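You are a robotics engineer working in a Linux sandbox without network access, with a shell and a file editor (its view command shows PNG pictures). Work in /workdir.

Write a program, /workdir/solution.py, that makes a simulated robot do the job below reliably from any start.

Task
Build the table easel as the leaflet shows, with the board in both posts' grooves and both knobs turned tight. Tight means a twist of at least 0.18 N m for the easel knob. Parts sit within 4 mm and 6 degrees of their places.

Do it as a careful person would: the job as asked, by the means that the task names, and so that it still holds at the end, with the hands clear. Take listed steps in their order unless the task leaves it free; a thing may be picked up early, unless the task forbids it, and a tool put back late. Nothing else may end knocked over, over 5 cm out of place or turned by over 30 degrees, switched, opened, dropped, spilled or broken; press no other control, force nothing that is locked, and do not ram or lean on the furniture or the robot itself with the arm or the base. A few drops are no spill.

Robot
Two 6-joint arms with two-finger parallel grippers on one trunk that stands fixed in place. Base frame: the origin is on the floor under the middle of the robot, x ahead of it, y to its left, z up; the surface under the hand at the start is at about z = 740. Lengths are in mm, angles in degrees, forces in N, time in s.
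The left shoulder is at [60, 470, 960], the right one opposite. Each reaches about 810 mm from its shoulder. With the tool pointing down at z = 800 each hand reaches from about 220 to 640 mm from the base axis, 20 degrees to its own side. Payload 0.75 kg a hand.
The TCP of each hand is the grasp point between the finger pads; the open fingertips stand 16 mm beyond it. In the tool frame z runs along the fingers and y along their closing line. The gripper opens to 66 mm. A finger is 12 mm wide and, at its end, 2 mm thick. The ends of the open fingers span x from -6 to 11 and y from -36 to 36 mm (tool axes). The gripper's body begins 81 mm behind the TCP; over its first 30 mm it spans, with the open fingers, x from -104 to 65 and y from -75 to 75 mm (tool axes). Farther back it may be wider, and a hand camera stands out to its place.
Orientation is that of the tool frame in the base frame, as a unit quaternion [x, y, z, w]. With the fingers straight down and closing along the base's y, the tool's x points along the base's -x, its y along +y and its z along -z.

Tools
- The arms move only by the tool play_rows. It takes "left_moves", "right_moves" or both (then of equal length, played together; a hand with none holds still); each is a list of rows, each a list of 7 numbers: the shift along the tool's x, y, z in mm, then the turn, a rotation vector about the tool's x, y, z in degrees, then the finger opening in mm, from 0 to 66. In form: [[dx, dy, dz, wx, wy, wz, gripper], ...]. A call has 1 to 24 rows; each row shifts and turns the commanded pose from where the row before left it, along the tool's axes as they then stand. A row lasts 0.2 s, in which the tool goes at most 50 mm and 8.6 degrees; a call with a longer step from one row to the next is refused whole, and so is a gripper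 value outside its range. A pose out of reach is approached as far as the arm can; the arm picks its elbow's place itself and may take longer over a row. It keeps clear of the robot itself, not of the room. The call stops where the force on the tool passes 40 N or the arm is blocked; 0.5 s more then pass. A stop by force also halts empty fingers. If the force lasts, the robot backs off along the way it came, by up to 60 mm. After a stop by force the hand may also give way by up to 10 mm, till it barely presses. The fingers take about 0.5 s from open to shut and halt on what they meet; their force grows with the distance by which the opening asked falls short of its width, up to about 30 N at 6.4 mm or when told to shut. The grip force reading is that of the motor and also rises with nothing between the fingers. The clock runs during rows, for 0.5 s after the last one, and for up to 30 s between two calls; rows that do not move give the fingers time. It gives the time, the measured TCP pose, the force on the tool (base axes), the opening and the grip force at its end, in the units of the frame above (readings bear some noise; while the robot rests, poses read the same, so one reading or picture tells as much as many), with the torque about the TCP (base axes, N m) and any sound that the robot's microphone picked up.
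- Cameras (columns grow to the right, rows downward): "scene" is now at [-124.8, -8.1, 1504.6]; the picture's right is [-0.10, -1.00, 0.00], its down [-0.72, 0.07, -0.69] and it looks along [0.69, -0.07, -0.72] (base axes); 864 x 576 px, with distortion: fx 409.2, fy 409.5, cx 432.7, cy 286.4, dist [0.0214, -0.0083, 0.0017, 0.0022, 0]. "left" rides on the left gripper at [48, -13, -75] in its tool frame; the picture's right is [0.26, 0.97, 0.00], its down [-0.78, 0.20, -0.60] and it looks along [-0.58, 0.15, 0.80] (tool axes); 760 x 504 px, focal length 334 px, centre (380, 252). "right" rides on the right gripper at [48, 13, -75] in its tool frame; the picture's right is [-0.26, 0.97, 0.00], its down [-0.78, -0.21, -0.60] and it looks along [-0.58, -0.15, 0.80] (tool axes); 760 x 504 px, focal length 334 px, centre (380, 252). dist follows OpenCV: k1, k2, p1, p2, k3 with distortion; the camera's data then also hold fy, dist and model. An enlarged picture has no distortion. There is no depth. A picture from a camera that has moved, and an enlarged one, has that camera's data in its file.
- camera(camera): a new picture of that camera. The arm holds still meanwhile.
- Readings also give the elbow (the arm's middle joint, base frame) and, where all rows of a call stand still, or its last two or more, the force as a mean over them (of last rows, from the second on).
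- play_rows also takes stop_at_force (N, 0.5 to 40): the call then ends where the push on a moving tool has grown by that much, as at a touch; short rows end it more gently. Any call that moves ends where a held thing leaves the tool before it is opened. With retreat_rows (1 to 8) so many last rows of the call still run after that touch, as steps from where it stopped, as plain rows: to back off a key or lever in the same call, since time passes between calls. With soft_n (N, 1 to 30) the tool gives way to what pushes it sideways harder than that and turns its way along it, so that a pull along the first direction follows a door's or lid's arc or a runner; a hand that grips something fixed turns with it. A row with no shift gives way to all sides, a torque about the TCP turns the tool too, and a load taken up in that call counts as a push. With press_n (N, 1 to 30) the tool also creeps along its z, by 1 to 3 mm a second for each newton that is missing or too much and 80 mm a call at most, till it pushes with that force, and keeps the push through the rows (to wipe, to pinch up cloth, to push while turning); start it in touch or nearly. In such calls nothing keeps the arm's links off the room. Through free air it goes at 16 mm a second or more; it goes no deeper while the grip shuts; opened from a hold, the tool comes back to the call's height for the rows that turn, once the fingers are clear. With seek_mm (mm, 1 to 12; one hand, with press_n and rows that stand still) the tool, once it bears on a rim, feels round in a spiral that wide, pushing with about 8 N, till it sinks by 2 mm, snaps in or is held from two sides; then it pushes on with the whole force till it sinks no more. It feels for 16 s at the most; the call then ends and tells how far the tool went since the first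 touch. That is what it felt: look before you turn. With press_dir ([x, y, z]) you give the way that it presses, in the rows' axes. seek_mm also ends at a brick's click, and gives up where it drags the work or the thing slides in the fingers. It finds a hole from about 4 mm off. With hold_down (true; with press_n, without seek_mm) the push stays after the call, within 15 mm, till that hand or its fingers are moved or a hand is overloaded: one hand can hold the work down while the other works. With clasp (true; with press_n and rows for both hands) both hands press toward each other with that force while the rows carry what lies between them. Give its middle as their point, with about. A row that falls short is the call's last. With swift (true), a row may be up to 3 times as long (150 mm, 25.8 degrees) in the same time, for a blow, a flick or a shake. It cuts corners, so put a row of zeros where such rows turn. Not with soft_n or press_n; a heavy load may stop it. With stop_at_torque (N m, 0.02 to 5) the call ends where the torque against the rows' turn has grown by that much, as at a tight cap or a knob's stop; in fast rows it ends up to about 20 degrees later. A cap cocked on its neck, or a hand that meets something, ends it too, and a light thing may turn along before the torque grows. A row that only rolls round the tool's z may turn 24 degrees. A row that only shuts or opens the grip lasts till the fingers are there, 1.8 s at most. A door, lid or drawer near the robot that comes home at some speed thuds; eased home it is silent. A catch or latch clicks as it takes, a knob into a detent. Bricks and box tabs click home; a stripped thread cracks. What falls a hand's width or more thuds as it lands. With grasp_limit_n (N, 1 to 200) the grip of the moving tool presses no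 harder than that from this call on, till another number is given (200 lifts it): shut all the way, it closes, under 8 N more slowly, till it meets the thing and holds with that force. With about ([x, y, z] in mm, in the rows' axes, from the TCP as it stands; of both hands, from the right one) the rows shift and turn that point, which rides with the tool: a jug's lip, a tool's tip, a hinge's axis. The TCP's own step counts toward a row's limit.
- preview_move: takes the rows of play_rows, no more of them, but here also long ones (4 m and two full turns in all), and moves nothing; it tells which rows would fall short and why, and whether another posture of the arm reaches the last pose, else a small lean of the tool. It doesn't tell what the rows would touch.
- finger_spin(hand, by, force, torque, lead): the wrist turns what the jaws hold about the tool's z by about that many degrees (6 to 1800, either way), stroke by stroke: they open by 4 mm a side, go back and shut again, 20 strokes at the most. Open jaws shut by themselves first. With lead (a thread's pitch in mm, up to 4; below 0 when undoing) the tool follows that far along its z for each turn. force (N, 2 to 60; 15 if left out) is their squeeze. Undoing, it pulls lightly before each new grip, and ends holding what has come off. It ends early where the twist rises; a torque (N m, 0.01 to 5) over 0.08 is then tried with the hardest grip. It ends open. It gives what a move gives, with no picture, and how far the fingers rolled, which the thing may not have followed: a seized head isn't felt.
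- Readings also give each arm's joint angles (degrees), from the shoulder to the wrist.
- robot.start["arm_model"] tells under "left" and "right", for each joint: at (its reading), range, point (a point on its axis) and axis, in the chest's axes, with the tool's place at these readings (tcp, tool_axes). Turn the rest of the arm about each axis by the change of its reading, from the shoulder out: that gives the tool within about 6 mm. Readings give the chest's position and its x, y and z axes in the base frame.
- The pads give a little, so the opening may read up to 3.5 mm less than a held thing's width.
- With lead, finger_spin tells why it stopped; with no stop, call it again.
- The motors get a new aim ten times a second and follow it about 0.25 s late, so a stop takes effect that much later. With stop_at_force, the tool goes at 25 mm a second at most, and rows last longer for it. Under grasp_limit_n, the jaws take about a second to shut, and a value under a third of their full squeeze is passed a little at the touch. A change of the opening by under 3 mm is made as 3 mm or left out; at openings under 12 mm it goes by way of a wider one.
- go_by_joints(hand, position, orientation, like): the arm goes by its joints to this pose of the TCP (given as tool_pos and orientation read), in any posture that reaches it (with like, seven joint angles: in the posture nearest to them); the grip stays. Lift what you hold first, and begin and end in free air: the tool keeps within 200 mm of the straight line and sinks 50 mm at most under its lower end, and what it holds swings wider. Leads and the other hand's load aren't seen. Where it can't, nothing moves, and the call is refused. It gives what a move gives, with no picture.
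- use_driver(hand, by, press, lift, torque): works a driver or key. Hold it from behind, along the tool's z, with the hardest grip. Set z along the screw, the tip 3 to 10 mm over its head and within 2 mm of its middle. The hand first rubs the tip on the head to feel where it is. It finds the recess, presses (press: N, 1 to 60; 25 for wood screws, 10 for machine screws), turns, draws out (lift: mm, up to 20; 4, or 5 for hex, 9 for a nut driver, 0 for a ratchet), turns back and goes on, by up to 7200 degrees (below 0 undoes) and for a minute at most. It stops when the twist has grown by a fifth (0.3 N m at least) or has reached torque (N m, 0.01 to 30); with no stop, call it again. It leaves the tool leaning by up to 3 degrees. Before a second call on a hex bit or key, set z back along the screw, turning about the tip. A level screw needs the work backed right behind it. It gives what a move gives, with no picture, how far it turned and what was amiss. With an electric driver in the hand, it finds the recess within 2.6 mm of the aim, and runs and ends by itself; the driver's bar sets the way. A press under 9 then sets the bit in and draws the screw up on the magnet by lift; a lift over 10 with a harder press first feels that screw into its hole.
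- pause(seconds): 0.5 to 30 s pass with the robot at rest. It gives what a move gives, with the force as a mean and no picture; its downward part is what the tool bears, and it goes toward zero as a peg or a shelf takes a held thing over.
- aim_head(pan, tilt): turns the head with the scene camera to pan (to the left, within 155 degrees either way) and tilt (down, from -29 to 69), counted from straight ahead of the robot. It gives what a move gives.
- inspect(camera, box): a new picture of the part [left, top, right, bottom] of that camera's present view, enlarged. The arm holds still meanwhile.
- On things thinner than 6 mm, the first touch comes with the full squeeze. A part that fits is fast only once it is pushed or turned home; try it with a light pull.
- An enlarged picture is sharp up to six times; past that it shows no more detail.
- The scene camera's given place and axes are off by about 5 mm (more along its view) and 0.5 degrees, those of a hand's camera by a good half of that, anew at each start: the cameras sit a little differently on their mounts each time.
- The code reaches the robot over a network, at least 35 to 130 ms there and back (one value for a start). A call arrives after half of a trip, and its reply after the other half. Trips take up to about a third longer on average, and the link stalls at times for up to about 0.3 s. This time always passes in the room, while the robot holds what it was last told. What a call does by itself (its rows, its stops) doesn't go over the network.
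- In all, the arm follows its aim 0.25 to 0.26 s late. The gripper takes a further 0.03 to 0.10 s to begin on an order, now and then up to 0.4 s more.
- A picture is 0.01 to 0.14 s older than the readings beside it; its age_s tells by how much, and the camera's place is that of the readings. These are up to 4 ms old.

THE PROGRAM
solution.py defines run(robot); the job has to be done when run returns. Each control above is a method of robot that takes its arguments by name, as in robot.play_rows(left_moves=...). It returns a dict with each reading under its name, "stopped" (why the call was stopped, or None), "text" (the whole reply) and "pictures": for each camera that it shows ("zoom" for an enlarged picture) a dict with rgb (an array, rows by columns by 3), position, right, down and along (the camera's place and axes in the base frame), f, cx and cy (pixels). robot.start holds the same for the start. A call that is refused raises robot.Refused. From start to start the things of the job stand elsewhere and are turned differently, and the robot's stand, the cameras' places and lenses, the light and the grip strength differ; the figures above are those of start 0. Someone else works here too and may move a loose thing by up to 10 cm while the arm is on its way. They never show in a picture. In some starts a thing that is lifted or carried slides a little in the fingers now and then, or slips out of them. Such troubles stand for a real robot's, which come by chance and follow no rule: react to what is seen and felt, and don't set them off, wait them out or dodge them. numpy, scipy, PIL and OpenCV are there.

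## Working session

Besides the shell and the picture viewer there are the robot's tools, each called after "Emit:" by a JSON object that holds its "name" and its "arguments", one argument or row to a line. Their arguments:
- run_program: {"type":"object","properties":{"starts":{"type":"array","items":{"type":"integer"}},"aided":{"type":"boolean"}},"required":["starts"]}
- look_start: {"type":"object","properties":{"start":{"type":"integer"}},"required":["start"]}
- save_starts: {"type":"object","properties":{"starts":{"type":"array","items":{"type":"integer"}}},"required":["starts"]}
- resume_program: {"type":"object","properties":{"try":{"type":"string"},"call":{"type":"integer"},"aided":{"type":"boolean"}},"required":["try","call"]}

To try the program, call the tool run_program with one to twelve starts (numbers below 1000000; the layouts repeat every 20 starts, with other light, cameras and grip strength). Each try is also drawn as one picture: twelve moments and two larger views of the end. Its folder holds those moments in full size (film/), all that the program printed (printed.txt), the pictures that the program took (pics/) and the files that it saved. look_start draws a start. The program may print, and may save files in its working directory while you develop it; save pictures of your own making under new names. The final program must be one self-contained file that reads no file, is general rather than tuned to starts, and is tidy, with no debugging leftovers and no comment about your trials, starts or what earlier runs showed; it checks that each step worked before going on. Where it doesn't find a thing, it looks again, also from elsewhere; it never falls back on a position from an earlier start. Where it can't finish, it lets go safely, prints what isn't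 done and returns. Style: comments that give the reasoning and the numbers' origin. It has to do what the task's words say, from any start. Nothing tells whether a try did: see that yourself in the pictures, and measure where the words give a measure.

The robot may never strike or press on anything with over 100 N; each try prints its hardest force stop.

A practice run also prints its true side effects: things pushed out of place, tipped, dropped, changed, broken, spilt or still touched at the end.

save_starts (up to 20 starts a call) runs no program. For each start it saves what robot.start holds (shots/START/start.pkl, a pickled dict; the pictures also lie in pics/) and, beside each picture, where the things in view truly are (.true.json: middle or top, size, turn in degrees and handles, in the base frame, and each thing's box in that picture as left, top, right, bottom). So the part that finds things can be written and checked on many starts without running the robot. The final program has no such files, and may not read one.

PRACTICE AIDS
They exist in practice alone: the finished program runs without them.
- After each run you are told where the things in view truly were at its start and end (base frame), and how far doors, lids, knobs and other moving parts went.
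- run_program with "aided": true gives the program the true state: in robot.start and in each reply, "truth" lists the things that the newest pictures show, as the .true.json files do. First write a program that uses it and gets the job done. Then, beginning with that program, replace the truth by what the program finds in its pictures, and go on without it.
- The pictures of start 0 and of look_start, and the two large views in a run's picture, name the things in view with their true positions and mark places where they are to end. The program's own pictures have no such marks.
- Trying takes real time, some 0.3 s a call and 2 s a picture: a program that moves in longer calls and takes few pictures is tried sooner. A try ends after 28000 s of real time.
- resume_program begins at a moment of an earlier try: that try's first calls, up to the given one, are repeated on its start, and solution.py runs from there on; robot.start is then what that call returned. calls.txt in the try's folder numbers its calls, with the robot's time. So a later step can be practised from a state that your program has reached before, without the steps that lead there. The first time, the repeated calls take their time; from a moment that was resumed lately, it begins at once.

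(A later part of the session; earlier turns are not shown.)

```bash
cd /workdir; cat src/70_plan.py
```

```text
# ---------------------------------------------------------------------------
# Planning: room to move, ways between postures, and the choice of hand and grasp.
# ---------------------------------------------------------------------------

STANDOFF = 40.0     # from here the fingers go straight in
HOVER = 14.0        # a part is first held this far over the rim that it is to enter
SPIN_STANDOFF = 28.0        # over the knobs the arms have little height to spare
STROKE = 155.0      # the wrist rolls from this far back to this far on
TIGHT = 1.0         # the least clearance that a plan may have
# A square foot has 0.5 mm of play in its hole, less than the arm can be aimed to. Tilted, its lowest corner dips
# into the hole from 3 mm off, is drawn into the hole's corner, and stays there while the part is set upright.
# Each step: mm along the diagonal past the hole's corner, mm over the rim, share of the tilt.
CORNER_FIRST = ((-5, 5, 1), (-5, 2, 1), (-5, -2.8, 1), (5, -2.8, 1), (5, -5, 0.55), (5, -7.5, 0.2), (2, -12, 0))
FEET = dict(post=(11, 11, 0), fork=(17, 6, 0))
# The play of a part in its place, as shifts and turns along the base's axes. A post leans by the play of its foot
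# over the socket's depth, and takes board, rail and knobs along. Heights have a mm more for the pictures' errors.
PLAY = dict(fork=(0.6, 0.6, 1, 3, 3, 2), post=(0.6, 0.6, 1.3, 2.2, 2.2, 2.5), roll=(3, 2, 1.3, 180, 0.6, 1),
            board=(2, 1.5, 1.3, 2.2, 0.6, 0.8), rail=(6, 6, 1.3, 2.5, 0.6, 3), knob=(6, 6, 1.3, 4, 4, 180),
            cup=(1, 1, 1.3, 1.5, 1.5, 180))
# The table, and the robot's own platform, which ends 115 mm ahead of the shoulders.
FURNITURE = Body("furniture", block_shape(cuboid((150, 900), (-900, 900), (TABLE - 60, TABLE)),
                                          cuboid((-300, 175), (-620, 620), (TABLE, 836))))
WALL_SHAPE = block_shape(cuboid((0, 300), (-700, 700), (TABLE, TABLE + 290)))


def clearance(movers, obstacles, enough=30.0):
    """The least distance between two lists of (shape, pose), or `enough` if that is less."""
    least = enough
    for shape, where in movers:
        centre = apply(where, shape.middle)
        for other, there in obstacles:
            if np.linalg.norm(centre - apply(there, other.middle)) > shape.radius + other.radius + least:
                continue
            relative = inverse(there) @ where
            for a, b, t in ((shape, other, relative), (other, shape, inverse(relative))):
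                points, near = apply(t, a.skin), apply(t, a.middle)
                for solid in b.solids:
                    if solid.distance(near) < a.radius + least:
                        least = min(least, solid.distance(points).min())
    return least


def hand_at(arm, tool, opening):
    return [(arm.tool.shape, tool)] + [(f.shape, tool @ shift(0, s * opening / 2)) for f, s in zip(arm.fingers, (-1, 1))]


def limbs_at(arm, q):
    return [(limb.shape, where) for limb, where in zip(arm.limbs, arm.limb_poses(q))]


def strain(q):
    """What speaks against a posture: a straight elbow or wrist, where small moves take large turns,
    and joints near their stops."""
    to_stop = np.minimum(q - JOINT_LOW, JOINT_HIGH - q).min()
    return 12 * ramp(q[2], 50, 20) ** 2 + 14 * ramp(abs(q[4]), 28, 6) ** 2 + 6 * ramp(to_stop, 20, 3) + abs(q[3]) / 45


def pinches(kind):
    """Where a part may be gripped: (point, closing axis, width, what speaks against it), in its own axes."""
    if kind == "fork":
        return ([((0, 0, z), X, 34, abs(z - 46) / 5) for z in (38, 46, 54)]
                + [((0, 0, z), Y, 12, 1 + abs(z - 42) / 5) for z in (34, 42)])
    if kind == "post":      # near the middle its weight twists it least; the top is for a hand from above
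        return [((0, 0, z), axis, 22, (z - 95) / 25 + against)
                for z in (100, 112, 124, 136, 148, 160) for axis, against in ((Y, 0), (X, 1))]
    if kind == "rail":
        return [((x, 0, 0), axis, width, abs(x) / 6) for x in (-15, 0, 15) for axis, width in ((Y, 24), (Z, 12))]
    if kind == "roll":
        return [((0, 0, z), t[:3, 0], 42, abs(z) / 4) for z in (-12, 0, 12) for t in turns(Z, 24)[:12]]
    if kind == "cup":
        return [((0, 0, z), t[:3, 0], 44, abs(z - 38) / 8) for z in (38, 44) for t in turns(Z, 16)[:8]]
    if kind == "knob":
        return [((0, 0, KNOB_GRIP), t[:3, 1], 33, 0) for t in turns(Z, 12)[:6]]


class Grasp:
    """The tool's pose in a part's frame, with the fingers closing along `axis` on `point`."""

    def __init__(self, point, axis, approach, width, cost=0.0, spare=14, leeway=2.0):
        self.local = frame(approach, np.cross(axis, approach), point) @ shift(*-PINCH)
        self.point, self.axis, self.width, self.cost = np.array(point, float), axis, width, cost
        self.opening, self.leeway = min(width + spare, 66), leeway
        self.standoff, self.extra_rise = STANDOFF, 0

    def holds(self, opening):
        """The pads give by 3.5 mm at most."""
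        return opening > max(1.0, self.width - 4.5)

    def fits(self, opening):
        """Wider than this, the fingers have caught something else too. `leeway` is for a part taken askew."""
        return self.holds(opening) and opening < self.width + self.leeway

    def approach(self, where):
        """The tool's poses from the standoff to the grasp on a part at this pose."""
        return [where @ self.local @ shift(0, 0, -back) for back in (self.standoff, STANDOFF / 2, 0)]


class Scoop(Grasp):
    """The board lies on ribs, and the hand is too wide to take it level. So the hand, wide open and sloping
    as little as it can, slides its lower finger under a long edge. That finger lifts the edge as it closes."""
    BITE = 18.0       # of the board between the fingers: at a slope of 30 degrees that fills the gap under it

    def __init__(self, edge, offset, skew, side, slope):
        inward = turn(Y, skew)[:3, :3] @ (-edge * Z)
        self.rim = np.array([offset, 0, edge * BOARD_HEIGHT / 2])
        super().__init__(self.rim + inward * (self.BITE - FINGER_TIP + PINCH[2]), side * Y, inward, 4,
                         abs(offset) / 6 + abs(skew) / 10 + (slope - 22) / 1.5, spare=62, leeway=8)
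        self.edge, self.slope = edge, slope
        self.extra_rise = BOARD_HEIGHT * np.sin(np.radians(slope)) - self.opening / 2

    def approach(self, where):
        """Down to the floor before the edge, and in under it."""
        out, rim = where[:3, 2] * self.edge, apply(where, self.rim)
        tool = turn(np.cross(out, Z), self.slope, rim) @ where @ self.local
        # The board is 4 mm thick, and at the bite the finger's face has fallen back by 1.5 mm.
        under = shift(0, 0, -1.5) @ tool @ shift(0, np.sign(tool[2, 1]) * (self.opening / 2 + 1.5))
        before = shift(*(self.BITE + 8) * out) @ under
        return [shift(0, 0, STANDOFF) @ before, before, under]


def grasps(kind, where):
    """The grasps with the fingers closing about level, and not from below, on a part at this pose.
    On a thin part they are raised till the fingertips keep 1.5 mm off the floor."""
    if kind == "board":
        return [Scoop(*choice) for choice in
                itertools.product((-1, 1), range(-28, 29, 14), range(-45, 46, 9), (-1, 1), (24, 27, 30, 33, 37))]
    found = []
    up = where[2, :3]
    floor = (SHAPES[kind].corners @ up).min()
    for point, axis, width, cost in pinches(kind):
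        if abs(axis @ up) < 0.14:
            steepest = -unit(up - axis * (axis @ up))
            for tilt, side in itertools.product(range(-90, 91, 5 if kind == "fork" else 10), (-1, 1)):
                approach = turn(axis, tilt)[:3, :3] @ steepest
                below = (FINGER_TIP - PINCH[2]) * np.cos(np.radians(tilt)) + 5 * abs(np.sin(np.radians(tilt)))
                lift = max(0, floor + 1.5 + below - up @ point)
                found.append(Grasp(point + lift * up, side * axis, approach, width, cost + lift / 3 + abs(tilt) / 40,
                                   12 if kind == "fork" else 14))
                # A post taken end-on reaches deep into the hand, which has to start from beyond it.
                x, _, z = apply(inverse(found[-1].local), SHAPES[kind].skin).T
                found[-1].standoff = max(STANDOFF, FINGER_TIP + 12 - z[np.abs(x - PINCH[0]) < 22].min(initial=0))
    return found


def spin_pose(knob, x):
    """The tool's pose for spinning a knob. The pads' middle lies 3.5 mm off the wrist's axis; 1.5 mm of that
    are granted to them, lest they squeeze the knob out, and the soft arm follows the wobble."""
    return frame(-Z, x, apply(knob.pose, (0, 0, KNOB_GRIP))) @ shift(-1.5, 0, -PINCH[2])


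class Goal:
    """A place for a part: its pose in `parent`, how far it slides in from above, the points that go in first,
    the turns that leave it the same, and the goals `under` it."""

    def __init__(self, title, kind, parent, local, depth, tips=((0, 0, 0),), alike=(np.eye(4),), under=()):
        self.title, self.kind, self.parent, self.local = title, kind, parent, local
        self.depth, self.alike, self.under = depth, alike, under
        self.tips = np.array(tips, float)
        self.hover = depth + (STUD_LENGTH + 8 if kind == "board" else HOVER)     # the board comes in over the studs
        self.bite = min(3, depth / 2)       # so deep in, a part has surely passed the rim
        self.seated, self.tight, self.turns = None, kind != "knob", 0.0

    @property
    def part(self):
        """What has been seen to sit here."""
        return self.seated if self.seated and self.seated.seat is self and not self.seated.guesses else None

    @property
    def done(self):
        return bool(self.part and self.tight)

    def supports(self):
        return [goal.part for goal in self.under if goal.part] or [self.parent]

    def bounds(self, where):
        """For a part near this pose: its place in the base's frame, and its play. A knob may be anywhere on its thread."""
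        play = np.array(PLAY[self.kind], float)
        thread = THREAD_LENGTH * np.eye(6)[2] * (self.kind == "knob" and self.depth > 0)
        return inverse(self.parent.pose) @ self.nearest(where), -play - thread, play

    def pivot(self, anchor):
        return apply(inverse(anchor) @ self.local, self.tips.mean(0))

    def met_by(self, part, base):
        anchor, low, high = self.bounds(part.pose)
        step = difference(inverse(base.pose) @ part.pose, anchor, self.pivot(anchor))
        return np.all((step > low - 1) & (step < high + 1))

    def seat(self, part, base):
        part.attach(base)
        part.seat, part.bounds, self.seated = self, self.bounds(part.pose), part
        part.allow(0.25, 0.3, self.pivot(part.bounds[0]))
        part.confine()

    def resting(self, where):
        """The pose that a part takes when it is let go near `where`."""
        return self.nearest(where)

    def poses(self):
        place = self.parent.pose @ self.local
        return [place @ same for same in self.alike]

    def nearest(self, where):
        """The pose here that is most like `where`; a round part keeps its spin."""
        end = max(self.poses(), key=lambda end: np.sum(end[:3, :3] * where[:3, :3]))
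        return end @ turn(Z, rotvec(inverse(end) @ where)[2]) if self.kind in ("roll", "cup", "knob") else end

    def marks(self):
        """Where the tips belong."""
        return apply(self.parent.pose @ self.local, self.tips)

    def tips_of(self, where):
        """Where they are on a part at this pose."""
        return apply(where @ inverse(self.nearest(where)), self.marks())

    def miss(self, where):
        return self.tips_of(where) - self.marks()


class Berth(Goal):
    """A spot where a part is put down for the time being. Let go there, it sinks into the pose `rest`."""

    def __init__(self, kind, where, rest=None, alike=(np.eye(4),)):
        super().__init__("tray", kind, FURNITURE, where, 0, [SHAPES[kind].middle], alike)
        self.rest = rest

    def supports(self):
        return []

    def seat(self, part, base):
        part.lay()

    def resting(self, where):
        return self.nearest(where) if self.rest is None else self.rest


Plan = namedtuple("Plan", "cost arm part grasp start goal end arrival")


class Planner:
    def __init__(self, room):
        self.room = room
        self.lot = np.random.default_rng(0)
        self.whim = 0.0     # how much chance adds to a plan's cost, so that what failed isn't just repeated

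    def obstacles(self, arm, without=()):
        """Beyond the trays stands the leaflet, 265 mm high; a wall there keeps the hands off it."""
        far = max((corners(tray)[:, 0].max() for tray in self.room.all("tray")), default=WORK_AREA[1][0] - 150)
        wall = (WALL_SHAPE, shift(far + 15))
        others = [body for other in self.room.arms if other is not arm for body in other.bodies]
        return [wall] + placed(body for body in self.room.things + others + [FURNITURE] if body not in without)

    def way(self, arm, goal):
        """Postures through which the arm gets to `goal` by its joints. Where it can't go straight, it is
        raised at the shoulder or folded at the elbow on the way; failing that, detours are drawn by lot.
        The way keeps 25 mm from everything. Its ends have less, and it leaves them as steeply as it can."""
        obstacles = self.obstacles(arm, [arm.held])
        outposts = np.r_[[PINCH], apply(arm.held.local, arm.held.shape.corners) if arm.held else np.zeros((0, 3))]

        def room_at(q):
            tool = arm.model(q)
            load = [(arm.held.shape, tool @ arm.held.local)] if arm.held else []
            return clearance(hand_at(arm, tool, arm.opening) + limbs_at(arm, q) + load, obstacles, 25)

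        ends = [(apply(arm.model(q), outposts), room_at(q)) for q in (arm.q, goal)]
        known = {}

        def free(a, b, slack, slope):
            count = int(np.abs(b - a) @ (10, 10, 8, 5, 6, 3) / 22) + 2     # mm that the hand goes for a degree
            for share in sorted(np.arange(1, count + 1) / count, key=lambda s: abs(s - 0.5)):
                q = a + (b - a) * share
                if q.tobytes() not in known:
                    inside = np.all((q > JOINT_LOW) & (q < JOINT_HIGH))
                    known[q.tobytes()] = room_at(q) if inside else -np.inf, apply(arm.model(q), outposts)
                room, points = known[q.tobytes()]
                if all(room < min(25, at_end - 1.5 + slope * max(0, np.linalg.norm(points - end, axis=1).max() - slack))
                       for end, at_end in ends):
                    return False
            return True

        def escapes(q):
            """Straight up, and straight back along the fingers and then up."""
            tool = arm.model(q)
            runs = [[shift(0, 0, 70) @ tool], [shift(0, 0, 15) @ tool @ shift(0, 0, -60)]]
            return [[]] + [run for run in (arm.trace(run, q) for run in runs) if run]

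        lifts = [size * np.array(way) for size in (7, 14, 24, 36) for way in ((0, -1, 0, 0, 1, 0), (0, -1.3, 0.8, 0, 0.5, 0))]
        detours = []
        for out, back in itertools.product(escapes(arm.q), escapes(goal)):
            a, b = [arm.q, *out][-1], [goal, *back][-1]
            middles = [[]] + [vias for lift in lifts for vias in ([a + lift], [b + lift], [a + lift, b + lift])]
            middles += [[a + u, (a + b) / 2 + lifts[-1] + self.lot.normal(0, (15, 10, 15, 30, 25, 30)), b + v]
                        for u, v in self.lot.choice(lifts, (8, 2))]
            detours += [[arm.q, *out, *vias, *back, goal] for vias in middles]
        detours.sort(key=lambda path: np.abs(np.diff(path, axis=0)).sum() + 25 * len(path))
        for paths in (detours[:80], detours[80:]):
            for steepness, path in itertools.product(((8, 0.5), (25, 0.25), (120, 0.25)), paths):
                if all(free(a, b, *steepness) for a, b in zip(path, path[1:])):
                    return path[1:]
        raise Trouble(f"no free way for the {arm.hand} arm")

    def reach(self, arm, tools):
        """The least strain with which the arm goes through these poses, and its posture at the first."""
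        best = (np.inf, None)
        for q in arm.postures(tools[0], 4):
            path = arm.trace(tools, q, 4)
            if path and np.abs(np.diff(path, axis=0)).max() < 45:
                best = min(best, (max(map(strain, path)), q), key=lambda b: b[0])
        return best

    def room_for(self, arm, q, tools, opening, obstacles):
        """Clearance of the hand on a run of poses. The fingertips are well known and may come nearer."""
        least = np.inf
        for tool, q in zip(tools, arm.trace(tools, q)):
            hand = hand_at(arm, tool, opening)
            least = min(least, clearance(hand[:1] + limbs_at(arm, q), obstacles, 14) - 4, clearance(hand[1:], obstacles, 8) + 2)
            if least < TIGHT - 3:
                break
        return least

    def unseen(self, arm, tool, points):
        """The share of these points that lie outside the picture of the hand's camera."""
        x, y, z = apply(inverse(tool @ arm.camera.local), points).T
        return np.mean((np.abs(x) > 1.05 * z) | (np.abs(y) > 0.7 * z))

    def screened(self, arm, tool, opening, points):
        """The share of the room round these points that the hand hides from the head's camera."""
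        around = np.vstack([point + extrude(circle(8, count=6), 0, 8) for point in points])
        return hidden(around, self.room.whole.pose[:3, 3], hand_at(arm, tool, opening)).mean()

    def setting(self, tool, goal, grasp):
        """The tool's poses from over the goal down to it and back off it."""
        return [shift(0, 0, goal.hover) @ tool, shift(0, 0, goal.depth / 2) @ tool, tool,
                tool @ shift(0, 0, -grasp.standoff / 2), tool @ shift(0, 0, -grasp.standoff)]

    def retreat(self, arm, far):
        """The roomiest way to back the open fingers off what they held: along them, rising more or less."""
        here, obstacles, options = arm.tool.pose, self.obstacles(arm), []
        for back, up in itertools.product((far, 0.6 * far, 0.25 * far), (0, 12, 25, 45)):
            tools = [shift(0, 0, up * share) @ here @ shift(0, 0, -back * share) for share in (0.3, 0.6, 1)]
            if back + up >= 0.6 * far and arm.trace(tools, arm.q, 2):
                least = np.mean([self.room_for(arm, arm.q, [tool], arm.opening, obstacles) for tool in tools])
                options.append((min(least, 5) + (back - up / 3) / 15, tools[-1]))
        return max(options, key=lambda option: option[0], default=(0, here))[1]

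    def leaning(self, arm, goal, signs, tilt):
        """The tool's poses that bring a square foot into its hole by one corner, and that corner in the tool's axes."""
        rim = shift(0, 0, goal.depth) @ goal.nearest(arm.held.pose)
        corner, out = apply(rim, np.multiply(FEET[goal.kind], signs)), rim[:3, :3] @ unit(signs)
        upright = rim @ inverse(arm.held.local)
        return ([shift(*along * out + up * Z) @ turn(np.cross(Z, out), share * tilt, corner) @ upright
                 for along, up, share in CORNER_FIRST], apply(inverse(upright), corner))

    def leanings(self, arm, goal):
        """The corners and tilts that the arm has reach and room for, the easiest first."""
        found, obstacles = [], self.obstacles(arm, [arm.held])
        for signs in itertools.product((-1, 1), (-1, 1), [0]) if goal.kind in FEET and goal.depth else ():
            for tilt in (20, 14):
                tools = self.leaning(arm, goal, signs, tilt)[0]
                path = arm.trace(tools, arm.q, 3)
                if path and self.room_for(arm, arm.q, tools, arm.opening, obstacles) > TIGHT:
                    found.append((max(map(strain, path)) + np.abs(path[0] - arm.q).max() / 8 - tilt, signs, tilt))
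                    break
        return [choice[1:] for choice in sorted(found)]

    def transfer(self, part, start, rise, goal, options=None):
        """The best plan to take a part from the pose `start`, out of which it has to rise so far, to a goal.
        If it is in a hand already, only its pose at the goal is left to choose."""
        plans = []
        holder = self.room.holder(part)

        def taking(grasp):
            tools = grasp.approach(start)
            return tools + [shift(0, 0, rise + grasp.extra_rise) @ tools[-1]]

        for arm in [holder] if holder else self.room.arms:
            tried = {}      # on a round part many grasps and turns come to the same pose of the hand
            for grasp in [arm.grasp] if holder else grasps(part.name, start) if options is None else options:
                cost, q = (0, arm.q) if holder else self.reach(arm, taking(grasp))
                for end in goal.poses() if q is not None else ():
                    tool = end @ grasp.local
                    if tool[2, 2] < 0.1 + 0.3 * bool(holder):
                        key = (tool.round(1) + 0).tobytes()
                        if key not in tried:
                            more, there = self.reach(arm, self.setting(tool, goal, grasp))
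                            tried[key] = more + 4 * self.unseen(arm, tool, goal.marks()), there
                        more, there = tried[key]
                        if there is not None:
                            chance = self.whim * self.lot.random()
                            plans.append(Plan(grasp.cost + cost + more + chance, arm, part, grasp, q, goal, end, there))
        best, known = None, {}
        needed = TIGHT - 3 * bool(holder)       # once the part is in the hand, the margins may be used up
        for plan in sorted(plans, key=lambda plan: plan.cost):
            if best and plan.cost >= best.cost:
                break
            arm, grasp = plan.arm, plan.grasp
            obstacles = self.obstacles(arm, [part])
            if (arm, grasp) not in known:
                own = clearance(hand_at(arm, grasp.local, grasp.opening), [(part.shape, np.eye(4))])
                known[arm, grasp] = np.inf if holder else (own > 2.5) * self.room_for(
                    arm, plan.start, taking(grasp), grasp.opening, obstacles)
            least = known[arm, grasp]
            if least > needed:
                tools = self.setting(plan.end @ grasp.local, goal, grasp)
                least = min(least, self.room_for(arm, plan.arrival, tools, grasp.opening, obstacles))
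            if least > needed:
                screened = self.screened(arm, shift(0, 0, goal.depth + 6) @ tools[2], grasp.width, goal.marks() + goal.depth * Z)
                plan = plan._replace(cost=plan.cost + 6 * ramp(least, 8, TIGHT) ** 2 + 3 * screened)
                best = min(best or plan, plan, key=lambda plan: plan.cost)
        return best

    def delivery(self, arm, goal):
        """The plan for a part as it now lies in the hand."""
        arm.grasp.local = inverse(arm.held.local)
        return self.transfer(arm.held, None, 0, goal)

    def berths(self, part):
        """Free spots on the trays, the nearest first, where a part can lie as it was delivered.
        The board needs its ribs, and the roll its cradle."""
        others = placed(thing for thing in self.room.things if thing is not part)
        rotations = RESTS[part.name][0][1]
        spots = [tray.pose @ shift(x, y, TRAY_FLOOR - TABLE) @ turn(Z, angle) for tray in self.room.all("tray")
                 for x in range(-120, 121, 40) for y in range(-100, 101, 40) for angle in (0, 90)]
        for spot in sorted(spots, key=lambda spot: gap(spot, part.pose)[0]) if part.name not in ("board", "roll") else ():
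            ways = [spot @ resting(part.shape, rotation) for rotation in rotations]
            if clearance([(part.shape, shift(0, 0, 9) @ ways[0])], others) > 8:
                spins = turns(Z, 12) if part.name in ("cup", "knob") else [inverse(ways[0]) @ way for way in ways]
                yield Berth(part.name, ways[0], alike=spins)

    def spinning(self, knob):
        """The arm that best reaches a knob from straight above, and its posture there with the wrist wound back."""
        options = []
        for arm in self.room.arms:
            tools = [shift(0, 0, up) @ spin_pose(knob, -X) for up in (SPIN_STANDOFF, 0)]
            cost, q = self.reach(arm, tools)
            if q is not None:
                options.append((cost, arm, np.r_[q[:5], -STROKE]))
        if not options:
            raise Trouble("no hand reaches the knob from above")
        return min(options, key=lambda option: option[0])[1:]

    def wall_run(self, arm, wall, path, within, back):
        """The tool's poses that hold a wall of the base along its path, after and before one 40 mm off it.
        The hand leans `back` from the posts by about so many degrees, and further to keep its wrist `within` so many
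        mm of the shoulder: freely along the wall, since the pads pivot on it, and a little across it, since they taper."""
        along, across = np.radians(list(itertools.product(range(-50, 51, 2), range(-10, 11, 2)))).T
        leaning = unit(np.outer(np.tan(along), np.cross(wall.axis, Z)) + np.outer(np.tan(across), wall.axis) - Z)
        tools, liked = [], np.radians(back) * np.cross(wall.axis, Z)[1]
        for where in path:
            spot, ways = apply(where, wall.point), leaning @ where[:3, :3].T
            far = np.linalg.norm(spot - (WRIST_TO_TCP + PINCH[2]) * ways - shoulder(arm.side), axis=1) - within
            way = ways[np.argmin(np.maximum(far, 0) ** 2 + (60 * (along - liked)) ** 2 + (150 * across) ** 2)]
            tools.append(frame(way, np.cross(where[:3, :3] @ wall.axis, way), spot) @ shift(*-PINCH))
        return [tools[0] @ shift(0, 0, -STANDOFF), *tools, tools[-1] @ shift(0, 0, -STANDOFF)]

    def drag(self, base, path):
        """For each arm a grasp on the wall between a cup's recess and the base's edge, and its poses and
        postures along the path; None if the hands can't both follow it. Where they come and go,
        each arm needs more room beside the other than while both hold on."""
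        pairs, load = [], [part for part in self.room.things if part.parent is base]
        for sides in ((-1, 1), (1, -1)):
            choices = [[], []]
            for arm, side, options in zip(self.room.arms, sides, choices):
                obstacles = self.obstacles(arm, [base, *load])
                walls = (((side * 114.5, CUP_Y, -8), X, 21), ((side * CUP_X, -80.5, -8), Y, 11))
                for (point, axis, width), flip, within, back in itertools.product(
                        walls, (-1, 1), (575, 540, 480), (0, 20, 35) if load else [0]):
                    wall = Grasp(point, flip * axis, -Z, width, leeway=8)
                    tools = self.wall_run(arm, wall, path, within, back)
                    cost, q = self.reach(arm, tools)
                    if q is None:
                        continue
                    postures = arm.trace(tools, q)
                    loads = [[(part.shape, where @ part.local) for part in load] for where in (path[0], *path, path[-1])]
                    if all(self.room_for(arm, q, [tool], wall.opening, obstacles + more) > TIGHT
                           for q, tool, more in zip(postures, tools, loads)):
                        cost += 4 * max(1 + tool[2, 2] for tool in tools) + self.whim * self.lot.random()
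                        options.append((cost, wall, tools, postures))
            pairs += itertools.product(*choices)
        best, last = (np.inf, None), len(path) + 1
        for pair in sorted(pairs, key=lambda pair: pair[0][0] + pair[1][0]):
            cost, least = pair[0][0] + pair[1][0], 30
            for k in (0, last, *range(1, last, 2)):
                if least > 8 and cost + (30 - least) / 4 < best[0]:
                    hands = [hand_at(arm, tools[k], wall.opening) + limbs_at(arm, postures[k])
                             for arm, (_, wall, tools, postures) in zip(self.room.arms, pair)]
                    more = 16 * (k in (0, last))
                    least = clearance(*hands, least + more) - more
            if least > 8 and cost + (30 - least) / 4 < best[0]:
                best = (cost + (30 - least) / 4, [option[1:] for option in pair])
        note("drag", len(path), round(best[0], 1), [(o[0].point, o[2][0].round(), o[2][-1].round()) for o in best[1] or []])
        return best[1]
```

```bash
cd /workdir; cat src/80_skills.py
```

```text
# ---------------------------------------------------------------------------
# Skills: taking a part, setting it into its place, and moving the base.
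# ---------------------------------------------------------------------------

GRIP_FORCE = dict(roll=16, cup=9)      # paper and thin plastic; all else takes the full squeeze
PUSH_FORCE = dict(post=8, fork=8, rail=6, knob=4, board=4, roll=3, cup=3)
# The task asks for 0.18 N m. The rest covers the reading's noise and the share of friction that grows with the load;
# the pads would slip from about 0.35 N m on.
TIGHT_TWIST = 0.26


class Hands:
    def __init__(self, room):
        self.room, self.planner = room, Planner(room)

    # -- through free air

    def go(self, arm, q, wary=False):
        """`wary`: makes sure before the last leg that the base, with all that stands in it, is still where it was."""
        *vias, last = self.planner.way(arm, q)
        for via in vias:
            arm.jump(via)
        if wary and not self.room.stands(self.room.base, [self.room.scene_view(corners(self.room.base))]):
            raise Trouble("the base has moved")
        arm.jump(last)

    def go_to(self, arm, tool, near):
        q = arm.posture(tool, near, 1.0)
        if q is None:
            raise Trouble(f"the {arm.hand} arm doesn't reach")
        self.go(arm, q, wary=True)

    def home(self, arm):
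        """Beside the table's corner, clear of the other arm and of the scene camera's view."""
        return arm.postures(frame(-Z, -X, (250, 520 * arm.side, 1050)))[0]

    def park(self, arm):
        if np.abs(arm.q - self.home(arm)).max() > 8:
            self.go(arm, self.home(arm))

    def calibrate(self, arm):
        """Looks at the things on the table with the wrist bent and rolled in several ways, from so high
        that the readings' errors do no harm. Where a picture doesn't match, the head looks what has moved."""
        matched = 0
        for tilt, swing, roll in ((0, 0, 0), (35, -50, 0), (35, 20, 60), (25, 70, -60)):
            target = middle(self.room.base) + (0, 120 * arm.side, 0)
            rotation = turn(Z, -35 * arm.side + swing * arm.side) @ turn(Y, -tilt) @ frame(-Z, -X) @ turn(Z, roll)
            sight = (rotation @ arm.camera.local)[:3, 2]
            tool = shift(*target - 220 * unit(sight * (1, 1, 0)) * (1 + sight[2])) @ shift(0, 0, 210) @ rotation
            if found := arm.postures(tool, 5):
                self.go(arm, min(found, key=strain))
                try:
                    self.room.look([arm])
                    matched += 1
                except Trouble:
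                    note("   no match")
                    self.park(arm)
                    self.room.review()
        self.park(arm)
        if matched < 2:
            raise Trouble(f"the {arm.hand} hand's pictures don't match the head's")

    def look_around(self):
        """What the head doesn't see may lie behind something. The hands' cameras look from above it all."""
        room = self.room
        for arm in room.arms:
            for x, y, swing in ((330, 90, -60), (480, 170, -50), (330, 330, 0), (520, 380, 0), (400, 560, 40)):
                found = arm.postures(shift(x, y * arm.side, 1080) @ turn(Z, swing * arm.side) @ turn(Y, -25) @ frame(-Z, -X), 5)
                if found and room.missing() and not arm.held:
                    self.go(arm, min(found, key=strain))
                    view = room.hand_view(arm)
                    room.complete(view, lambda points: view)
            self.park(arm)

    # -- taking

    def grip(self, plan):
        """Looks from the standoff and from halfway, since the part may have been moved, and closes on it."""
        arm, part, grasp = plan.arm, plan.part, plan.grasp
        arm.grasp = grasp
        arm.set_grip(grasp.opening)
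        self.go_to(arm, grasp.approach(part.pose)[0], plan.start)
        part.loosen((2, 2, 0.5), (0.3, 0.3, 1.5))
        for step in (1, 2):
            self.room.look([arm], [corners(part)], [part])
            tools = grasp.approach(part.pose)
            arm.move(tools[step], pace=4, free=step == 1)
        if not isinstance(grasp, Scoop):
            arm.settle(tools[2], [PINCH], 1.3, 2)
        note("at grasp", difference(arm.tool.pose, tools[2]))
        self.close(arm, grasp, part)

    def pick(self, plan, rise):
        arm, part, grasp = plan.arm, plan.part, plan.grasp
        self.grip(plan)
        lay = part.pose
        if isinstance(grasp, Scoop):
            part.pose = arm.tool.pose @ inverse(grasp.local)
        arm.origin = part.seat or Berth(part.name, part.pose, lay)
        part.attach(arm.tool)
        part.allow((0.4, 0.3, 0.4), (0.5, 0.5, 0.5), grasp.point)
        part.guesses, arm.held = [], part
        arm.move(shift(0, 0, rise + grasp.extra_rise) @ arm.tool.pose, free=False)
        self.check_hold(arm, [corners(part)], 1.5)
        note("lifted", arm.opening, difference(part.local, inverse(grasp.local), grasp.point))

    def close(self, arm, grasp, part):
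        arm.set_grip(0, GRIP_FORCE.get(part.name, 200))
        note("closed", arm.opening, grasp.width)
        if not grasp.fits(arm.opening):
            raise Trouble(f"the fingers didn't close on the {part.name}")

    def check_hold(self, arm, spots, slide, *wanted):
        """Looks how the part lies in the fingers. They keep it centred and square between them,
        but along the pads it may have slid by some `slide` mm, and swung."""
        part, grasp = arm.held, arm.grasp
        if not grasp.holds(arm.opening):
            raise Trouble(f"the {part.name} has left the fingers")
        point, axis = apply(part.local, grasp.point), part.local[:3, :3] @ grasp.axis
        part.local = shift(0, -point[1]) @ turn(np.cross(axis, Y), angle_between(axis, Y), point) @ part.local
        # A knob is held by its middle, so it doesn't swing; and its squat outline would tell a swing poorly.
        part.loosen(slide * np.array([1, 0.3, 1]), slide * np.array([0.2, 0.2, 1] if part.name == "knob" else [0.4, 2, 0.2]))
        self.room.look([arm], spots, [part, *wanted])

    # -- setting in

    def place(self, arm, goal):
        self.carry(arm, goal)
        self.enter(arm, goal)
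        self.slide_home(arm, goal)
        self.let_go(arm, goal)

    def carry(self, arm, goal):
        """To above the goal."""
        plan = self.planner.delivery(arm, goal)
        if not plan:
            raise Trouble(f"the {arm.hand} hand can't bring the {arm.held.name} there as it holds it")
        self.go_to(arm, shift(0, 0, goal.hover) @ plan.end @ arm.grasp.local, plan.arrival)

    def tool_for(self, arm, goal, height):
        """The tool's pose that holds the part so high over its place."""
        return shift(0, 0, height) @ goal.nearest(arm.held.pose) @ inverse(arm.held.local)

    def tips(self, arm, goal):
        """The held part's tips in the tool's axes."""
        return apply(inverse(arm.tool.pose), goal.tips_of(arm.held.pose))

    def watch(self, arm, goal, slide, aiming=True):
        """Looks at the part and its place. What it goes into has to be in sight only while `aiming`."""
        spot = np.r_[goal.tips_of(arm.held.pose), goal.marks() + goal.depth * Z]
        self.check_hold(arm, [spot], slide, *goal.supports() * aiming)
        note("   seen", goal.miss(arm.held.pose).ravel(), difference(arm.held.pose, goal.nearest(arm.held.pose))[3:])

    def height(self, arm, goal):
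        return goal.miss(arm.held.pose)[:, 2].max()

    def go_over(self, arm, goal, height, free=False):
        arm.move(self.tool_for(arm, goal, height), point=self.tips(arm, goal).mean(0), pace=4, free=free)

    def press(self, arm, goal, shake):
        arm.press(self.tips(arm, goal).mean(0), np.linspace(0, PUSH_FORCE[goal.kind], 20 if shake else 10), shake)
        note("   pressed", goal.miss(arm.held.pose).ravel())

    def lean_in(self, arm, goal, signs, tilt):
        tools, corner = self.planner.leaning(arm, goal, signs, tilt)
        arm.move(tools[0], point=corner, pace=5)
        self.watch(arm, goal, 0.5)
        tools, corner = self.planner.leaning(arm, goal, signs, tilt)
        arm.settle(tools[1], [corner], 1.2, 3)
        note("   leaning", goal.nearest(arm.held.pose)[:2, :3] @ signs, tilt, apply(arm.tool.pose, corner) - apply(tools[1], corner))
        arm.move(*tools[2:], point=corner, pace=2, free=False)

    def drop_in(self, arm, goal, aside):
        """Lines the tips up just over the rim and lowers them."""
        self.go_over(arm, goal, goal.depth + 6, True)
        self.watch(arm, goal, 0.5)
        tips = self.tips(arm, goal)
        arm.settle(shift(*aside) @ self.tool_for(arm, goal, goal.depth + 2.5), tips, 0.65, 6)
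        note("   settled", goal.miss(arm.held.pose).ravel())
        if goal.depth:
            arm.nudge(shift(*aside) @ self.tool_for(arm, goal, goal.depth - 3), tips, free=False)

    def enter(self, arm, goal):
        """Gets the part started in its place. The arm is too soft to slide it about on the rim,
        so where it lands there it is lifted and lined up anew, in one way or the other by turns."""
        self.watch(arm, goal, 1.5)
        self.carry_on(arm, goal)
        leanings = self.planner.leanings(arm, goal)
        for attempt in range(10):
            if leanings and attempt % 3 < 2:
                self.lean_in(arm, goal, *leanings[attempt // 2 % len(leanings)])
            else:       # from the fourth try on the aim wanders, in case the pictures mislead
                self.drop_in(arm, goal, turn(Z, 137 * attempt)[:3, 0] * 0.25 * max(0, attempt - 2))
            note("   pushed", attempt, goal.miss(arm.held.pose).ravel())
            if not goal.depth or self.started(arm, goal):
                return
            arm.move(shift(0, 0, goal.depth + 9 - goal.miss(arm.held.pose)[:, 2].min()) @ arm.tool.pose, pace=4, free=False)
            self.watch(arm, goal, 1)
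        raise Trouble(f"the {arm.held.name} doesn't go in")

    def started(self, arm, goal):
        """Whether the part is past the rim. Halfway down a chamfer it is held up only by the joints' friction,
        so from there it is urged on toward the middle."""
        for urge in (True, True, False):
            if goal.depth - 5 < self.height(arm, goal) < goal.depth + 1.5:
                self.press(arm, goal, 0)
            if self.height(arm, goal) > goal.depth - 1.2:
                break
            self.watch(arm, goal, 0.7)
            height, aside = self.height(arm, goal), np.abs(goal.miss(arm.held.pose)[:, :2]).max()
            if height < goal.depth - goal.bite and aside < 3:
                return True
            if not urge or height > goal.depth - 1.2 or aside > 4:
                break
            arm.nudge(self.tool_for(arm, goal, goal.depth - 8), self.tips(arm, goal), free=False)
            note("   urged", goal.miss(arm.held.pose).ravel())
        return False

    def carry_on(self, arm, goal):
        """If the part has swung in the fingers on its way, the hand needs other room than was planned."""
        distance, angle = gap(self.tool_for(arm, goal, goal.hover), arm.tool.pose)
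        if distance > 12 or angle > 4:
            self.carry(arm, goal)
            self.watch(arm, goal, 1)
        if goal.kind == "board":        # it has 2.6 mm to spare on either side between the studs
            arm.settle(self.tool_for(arm, goal, goal.hover - 3), self.tips(arm, goal), 1.2, 4)

    def slide_home(self, arm, goal):
        """In short pushes, so that a jam builds up little force: the arm gives a mm for each 0.75 N.
        What sticks is pressed and shaken."""
        stalls = 0
        while stalls < 4 and (height := self.height(arm, goal)) > 1.2 + 0.4 * stalls:
            if stalls % 2:
                self.press(arm, goal, stalls)
            else:
                self.go_over(arm, goal, max(height - 22, 0) - 3)
                note("   slid", goal.miss(arm.held.pose).ravel())
            if height - self.height(arm, goal) < 2:
                stalls += 1
                self.watch(arm, goal, 1, aiming=False)
            elif goal.depth > 50:
                stalls = 0
                self.watch(arm, goal, 0.7, aiming=False)

    def open(self, arm):
        arm.relax()
        arm.set_grip(arm.grasp.opening)
        arm.held = None

    def back_off(self, arm):
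        arm.move(self.planner.retreat(arm, arm.grasp.standoff), pace=5, free=False)

    def let_go(self, arm, goal):
        """The part should drop the rest of the way into its place, but may stay as it was held."""
        part, held = arm.held, arm.held.pose
        self.open(arm)
        part.pose = goal.resting(held)
        goal.seat(part, self.room.base)
        goal.turns = 0.0
        part.guesses = [part.local @ inverse(part.pose) @ held]
        part.loosen(0.8, 1.2)
        self.back_off(arm)
        self.room.look([arm], [corners(part)], [part])
        part.guesses = []
        note("END", part.name, goal.miss(part.pose).ravel(), difference(part.pose, goal.nearest(part.pose))[3:])

    def set_down(self, arm):
        """The last resort: straight down till part or hand is about to touch, and let go there."""
        part, tools = arm.held, [arm.tool.pose]
        obstacles = self.planner.obstacles(arm, [part])
        while arm.trace([lower := shift(0, 0, -3) @ tools[-1]], arm.q) and clearance(
                hand_at(arm, lower, arm.opening) + [(part.shape, lower @ part.local)], obstacles, 2) > 0:
            tools.append(lower)
        arm.move(tools[-1], free=False)
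        self.open(arm)
        part.lay()
        self.back_off(arm)

    # -- screwing

    def tighten(self, goal):
        """Screws a knob down stroke by stroke. Turned blindly, it would seat faster than the arm can stop, so
        the last of the thread, by the count of turns or by the pictures, goes in short steps, after each of which
        the twist is read. It counts as tight when, down on the rail, it has borne the full twist in two separate grips."""
        knob = goal.part
        arm, q = self.planner.spinning(knob)
        arm.grasp = Grasp((0, 0, KNOB_GRIP), Y, -Z, 33, spare=21)
        arm.set_grip(arm.grasp.opening)
        self.go(arm, q, wary=True)
        self.centre(arm, goal, 2)
        frictions, borne = [], 0
        for stroke in range(16):
            self.close(arm, arm.grasp, knob)
            height, wound = THREAD_LENGTH + goal.miss(knob.pose)[0, 2], arm.q[5]
            blind = 0 if borne else 360 * min(height - 0.5, THREAD_LENGTH - 0.9 - goal.turns)
            twist = self.stroke(arm, blind, np.median(frictions or [0.08]), borne)
            goal.turns += (arm.q[5] - wound) / 360
            note("   spun", stroke, round(height, 1), round(twist, 2), round(arm.q[5]), arm.opening, round(goal.turns, 2))
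            self.open(arm)
            borne = borne + 1 if twist > TIGHT_TWIST else 0
            if borne == 2:
                break
            if arm.q[5] > 0:
                frictions.append(-arm.roll(-STROKE - arm.q[5]))
            self.centre(arm, goal, 0.7)
        arm.move(shift(0, 0, SPIN_STANDOFF) @ arm.tool.pose, free=False)
        self.room.look([arm], [corners(knob)], [knob])
        height = THREAD_LENGTH + goal.miss(knob.pose)[0, 2]
        note("TIGHT", borne, round(height, 1), round(goal.turns, 2), np.round(frictions, 2))
        if borne < 2 or height > 2.5:
            raise Trouble("the knob isn't tight on the rail")
        goal.tight = True

    def centre(self, arm, goal, doubt):
        """Looks at a knob and brings the open fingers round it."""
        knob = goal.part
        knob.loosen((doubt, doubt, 1), (0.3, 0.3, 15))
        self.room.look([arm], [corners(knob)], [knob])
        tool = spin_pose(knob, arm.tool.pose[:3, 0])
        if gap(tool, arm.tool.pose)[0] > 10:
            arm.move(tool, pace=4)
            return self.centre(arm, goal, 0.7) if doubt > 1 else None
        arm.settle(tool, [PINCH], 1.0, 3)

    def stroke(self, arm, blind, friction, gently):
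        """Rolls on till the wrist's travel ends, the twist is enough, or the knob starts to leave the pads,
        which then close further. The twist grows by about 0.02 N m a degree once the knob has seated."""
        twist, width = 0.0, arm.opening
        while arm.q[5] < STROKE - 3 and twist <= TIGHT_TWIST and arm.opening > width - 0.8:
            step = 2.5 if gently or twist > 0.12 else max(blind, 12)
            step = min(step, STROKE - arm.q[5])
            twist, blind = arm.roll(step, PUSH_FORCE["knob"] - 1) - friction, blind - step
            note("      rolled", round(step, 1), round(twist, 2), arm.opening)
            gently = gently and twist > 0.03
        return twist

    def shove(self, plan, way):
        """Grips a part in its place and moves it a few mm. Each try leads by 3 mm more, which is about 0.6 N."""
        arm = plan.arm
        self.grip(plan)
        target = shift(*way) @ arm.tool.pose
        for lead in range(0, 16, 3):
            if difference(target, arm.tool.pose, PINCH)[:3] @ unit(way) > 0.7:
                arm.move(shift(*lead * unit(way)) @ target, pace=2, free=False)
                note("   shoved", lead, difference(target, arm.tool.pose, PINCH)[:3])
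        self.open(arm)
        self.back_off(arm)

    # -- moving the base

    def drag(self, base, path):
        """Slides the base along a path, held at its two ends, as far as one grasp allows."""
        arms = self.room.arms
        while not (plan := self.planner.drag(base, path)):
            path = path[:-2]
            if len(path) < 2:
                raise Trouble("the hands can't both reach the base")
        walls, runs, postures = zip(*plan)
        for arm, wall, (first, *_) in zip(arms, walls, postures):
            arm.grasp = wall
            arm.set_grip(wall.opening)
            self.go(arm, first)
        base.loosen((2, 2, 0), (0, 0, 1))
        self.room.look(arms, [corners(base)], [base])
        if gap(base.pose, path[0])[0] > 6:
            raise Trouble("the base has moved")
        for arm, tools in zip(arms, runs):
            arm.move(base.pose @ inverse(path[0]) @ tools[1], pace=5, free=False)
        try:
            for arm, wall in zip(arms, walls):
                self.close(arm, wall, base)
            self.pull(base, path, walls, [tools[1:-1] for tools in runs])
        finally:
            for arm, wall in zip(arms, walls):
                arm.relax()
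                arm.set_grip(wall.opening)
            for arm in arms:
                arm.move(arm.tool.pose @ shift(0, 0, -STANDOFF), free=False)
            base.loosen((3, 3, 0), (0, 0, 2))
        self.room.look(arms, [corners(base)], [base])
        note("base", base.pose[:2, 3], heading(base.pose[:3, 0]), "wanted", path[-1][:2, 3], heading(path[-1][:3, 0]))

    def pull(self, base, path, walls, runs):
        """The soft joints trail under the base's friction, so each hand adds a level force that grows with
        what the base trailed, up to 8 N, and takes 1.5 N of its weight."""
        arms = self.room.arms

        def pads():
            return np.array([apply(arm.tool.pose, PINCH) for arm in arms])

        holds, forces = apply(inverse(base.pose), pads()), np.zeros((2, 3))
        for k in [*range(1, len(path)), len(path) - 1]:
            spots, moves = apply(path[k], holds), {}
            for arm, tools, spot, force in zip(arms, runs, spots, forces):
                q = arm.posture(pose(tools[k][:3, :3], spot) @ shift(*-PINCH), arm.q)
                if q is None:
                    raise Trouble("the hands can't both reach the base")
                aim = arm.aim_for(q, q - arm.q) + arm.lead(q, force + 1.5 * Z)
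                moves[arm.hand + "_moves"] = arm.rows(np.linspace(arm.aim, aim, 7)[1:])
            reply = self.room.robot.play_rows(**moves)
            for arm in arms:
                arm.read(reply)
                arm.aim = None if reply["stopped"] else arm.aim
            if not all(wall.holds(arm.opening) for arm, wall in zip(arms, walls)):
                return
            swung = turn(Z, heading(pads()[1] - pads()[0]) - heading(holds[1] - holds[0]))
            base.pose = shift(*(pads().mean(0) - apply(swung, holds.mean(0)))[:2], BASE_TOP) @ swung
            forces = 0.9 * forces + 0.2 * (spots - apply(base.pose, holds))
            forces /= np.maximum(1, np.linalg.norm(forces, axis=1, keepdims=True) / 8)
            note("   dragged", k, (pads() - spots).ravel().round(), forces[:, :2].ravel().round(1), *[np.round(reply[h + "_wrist_force"]) for h in SIDE], arms[0].opening, arms[1].opening)
            if reply["stopped"]:
                return
```

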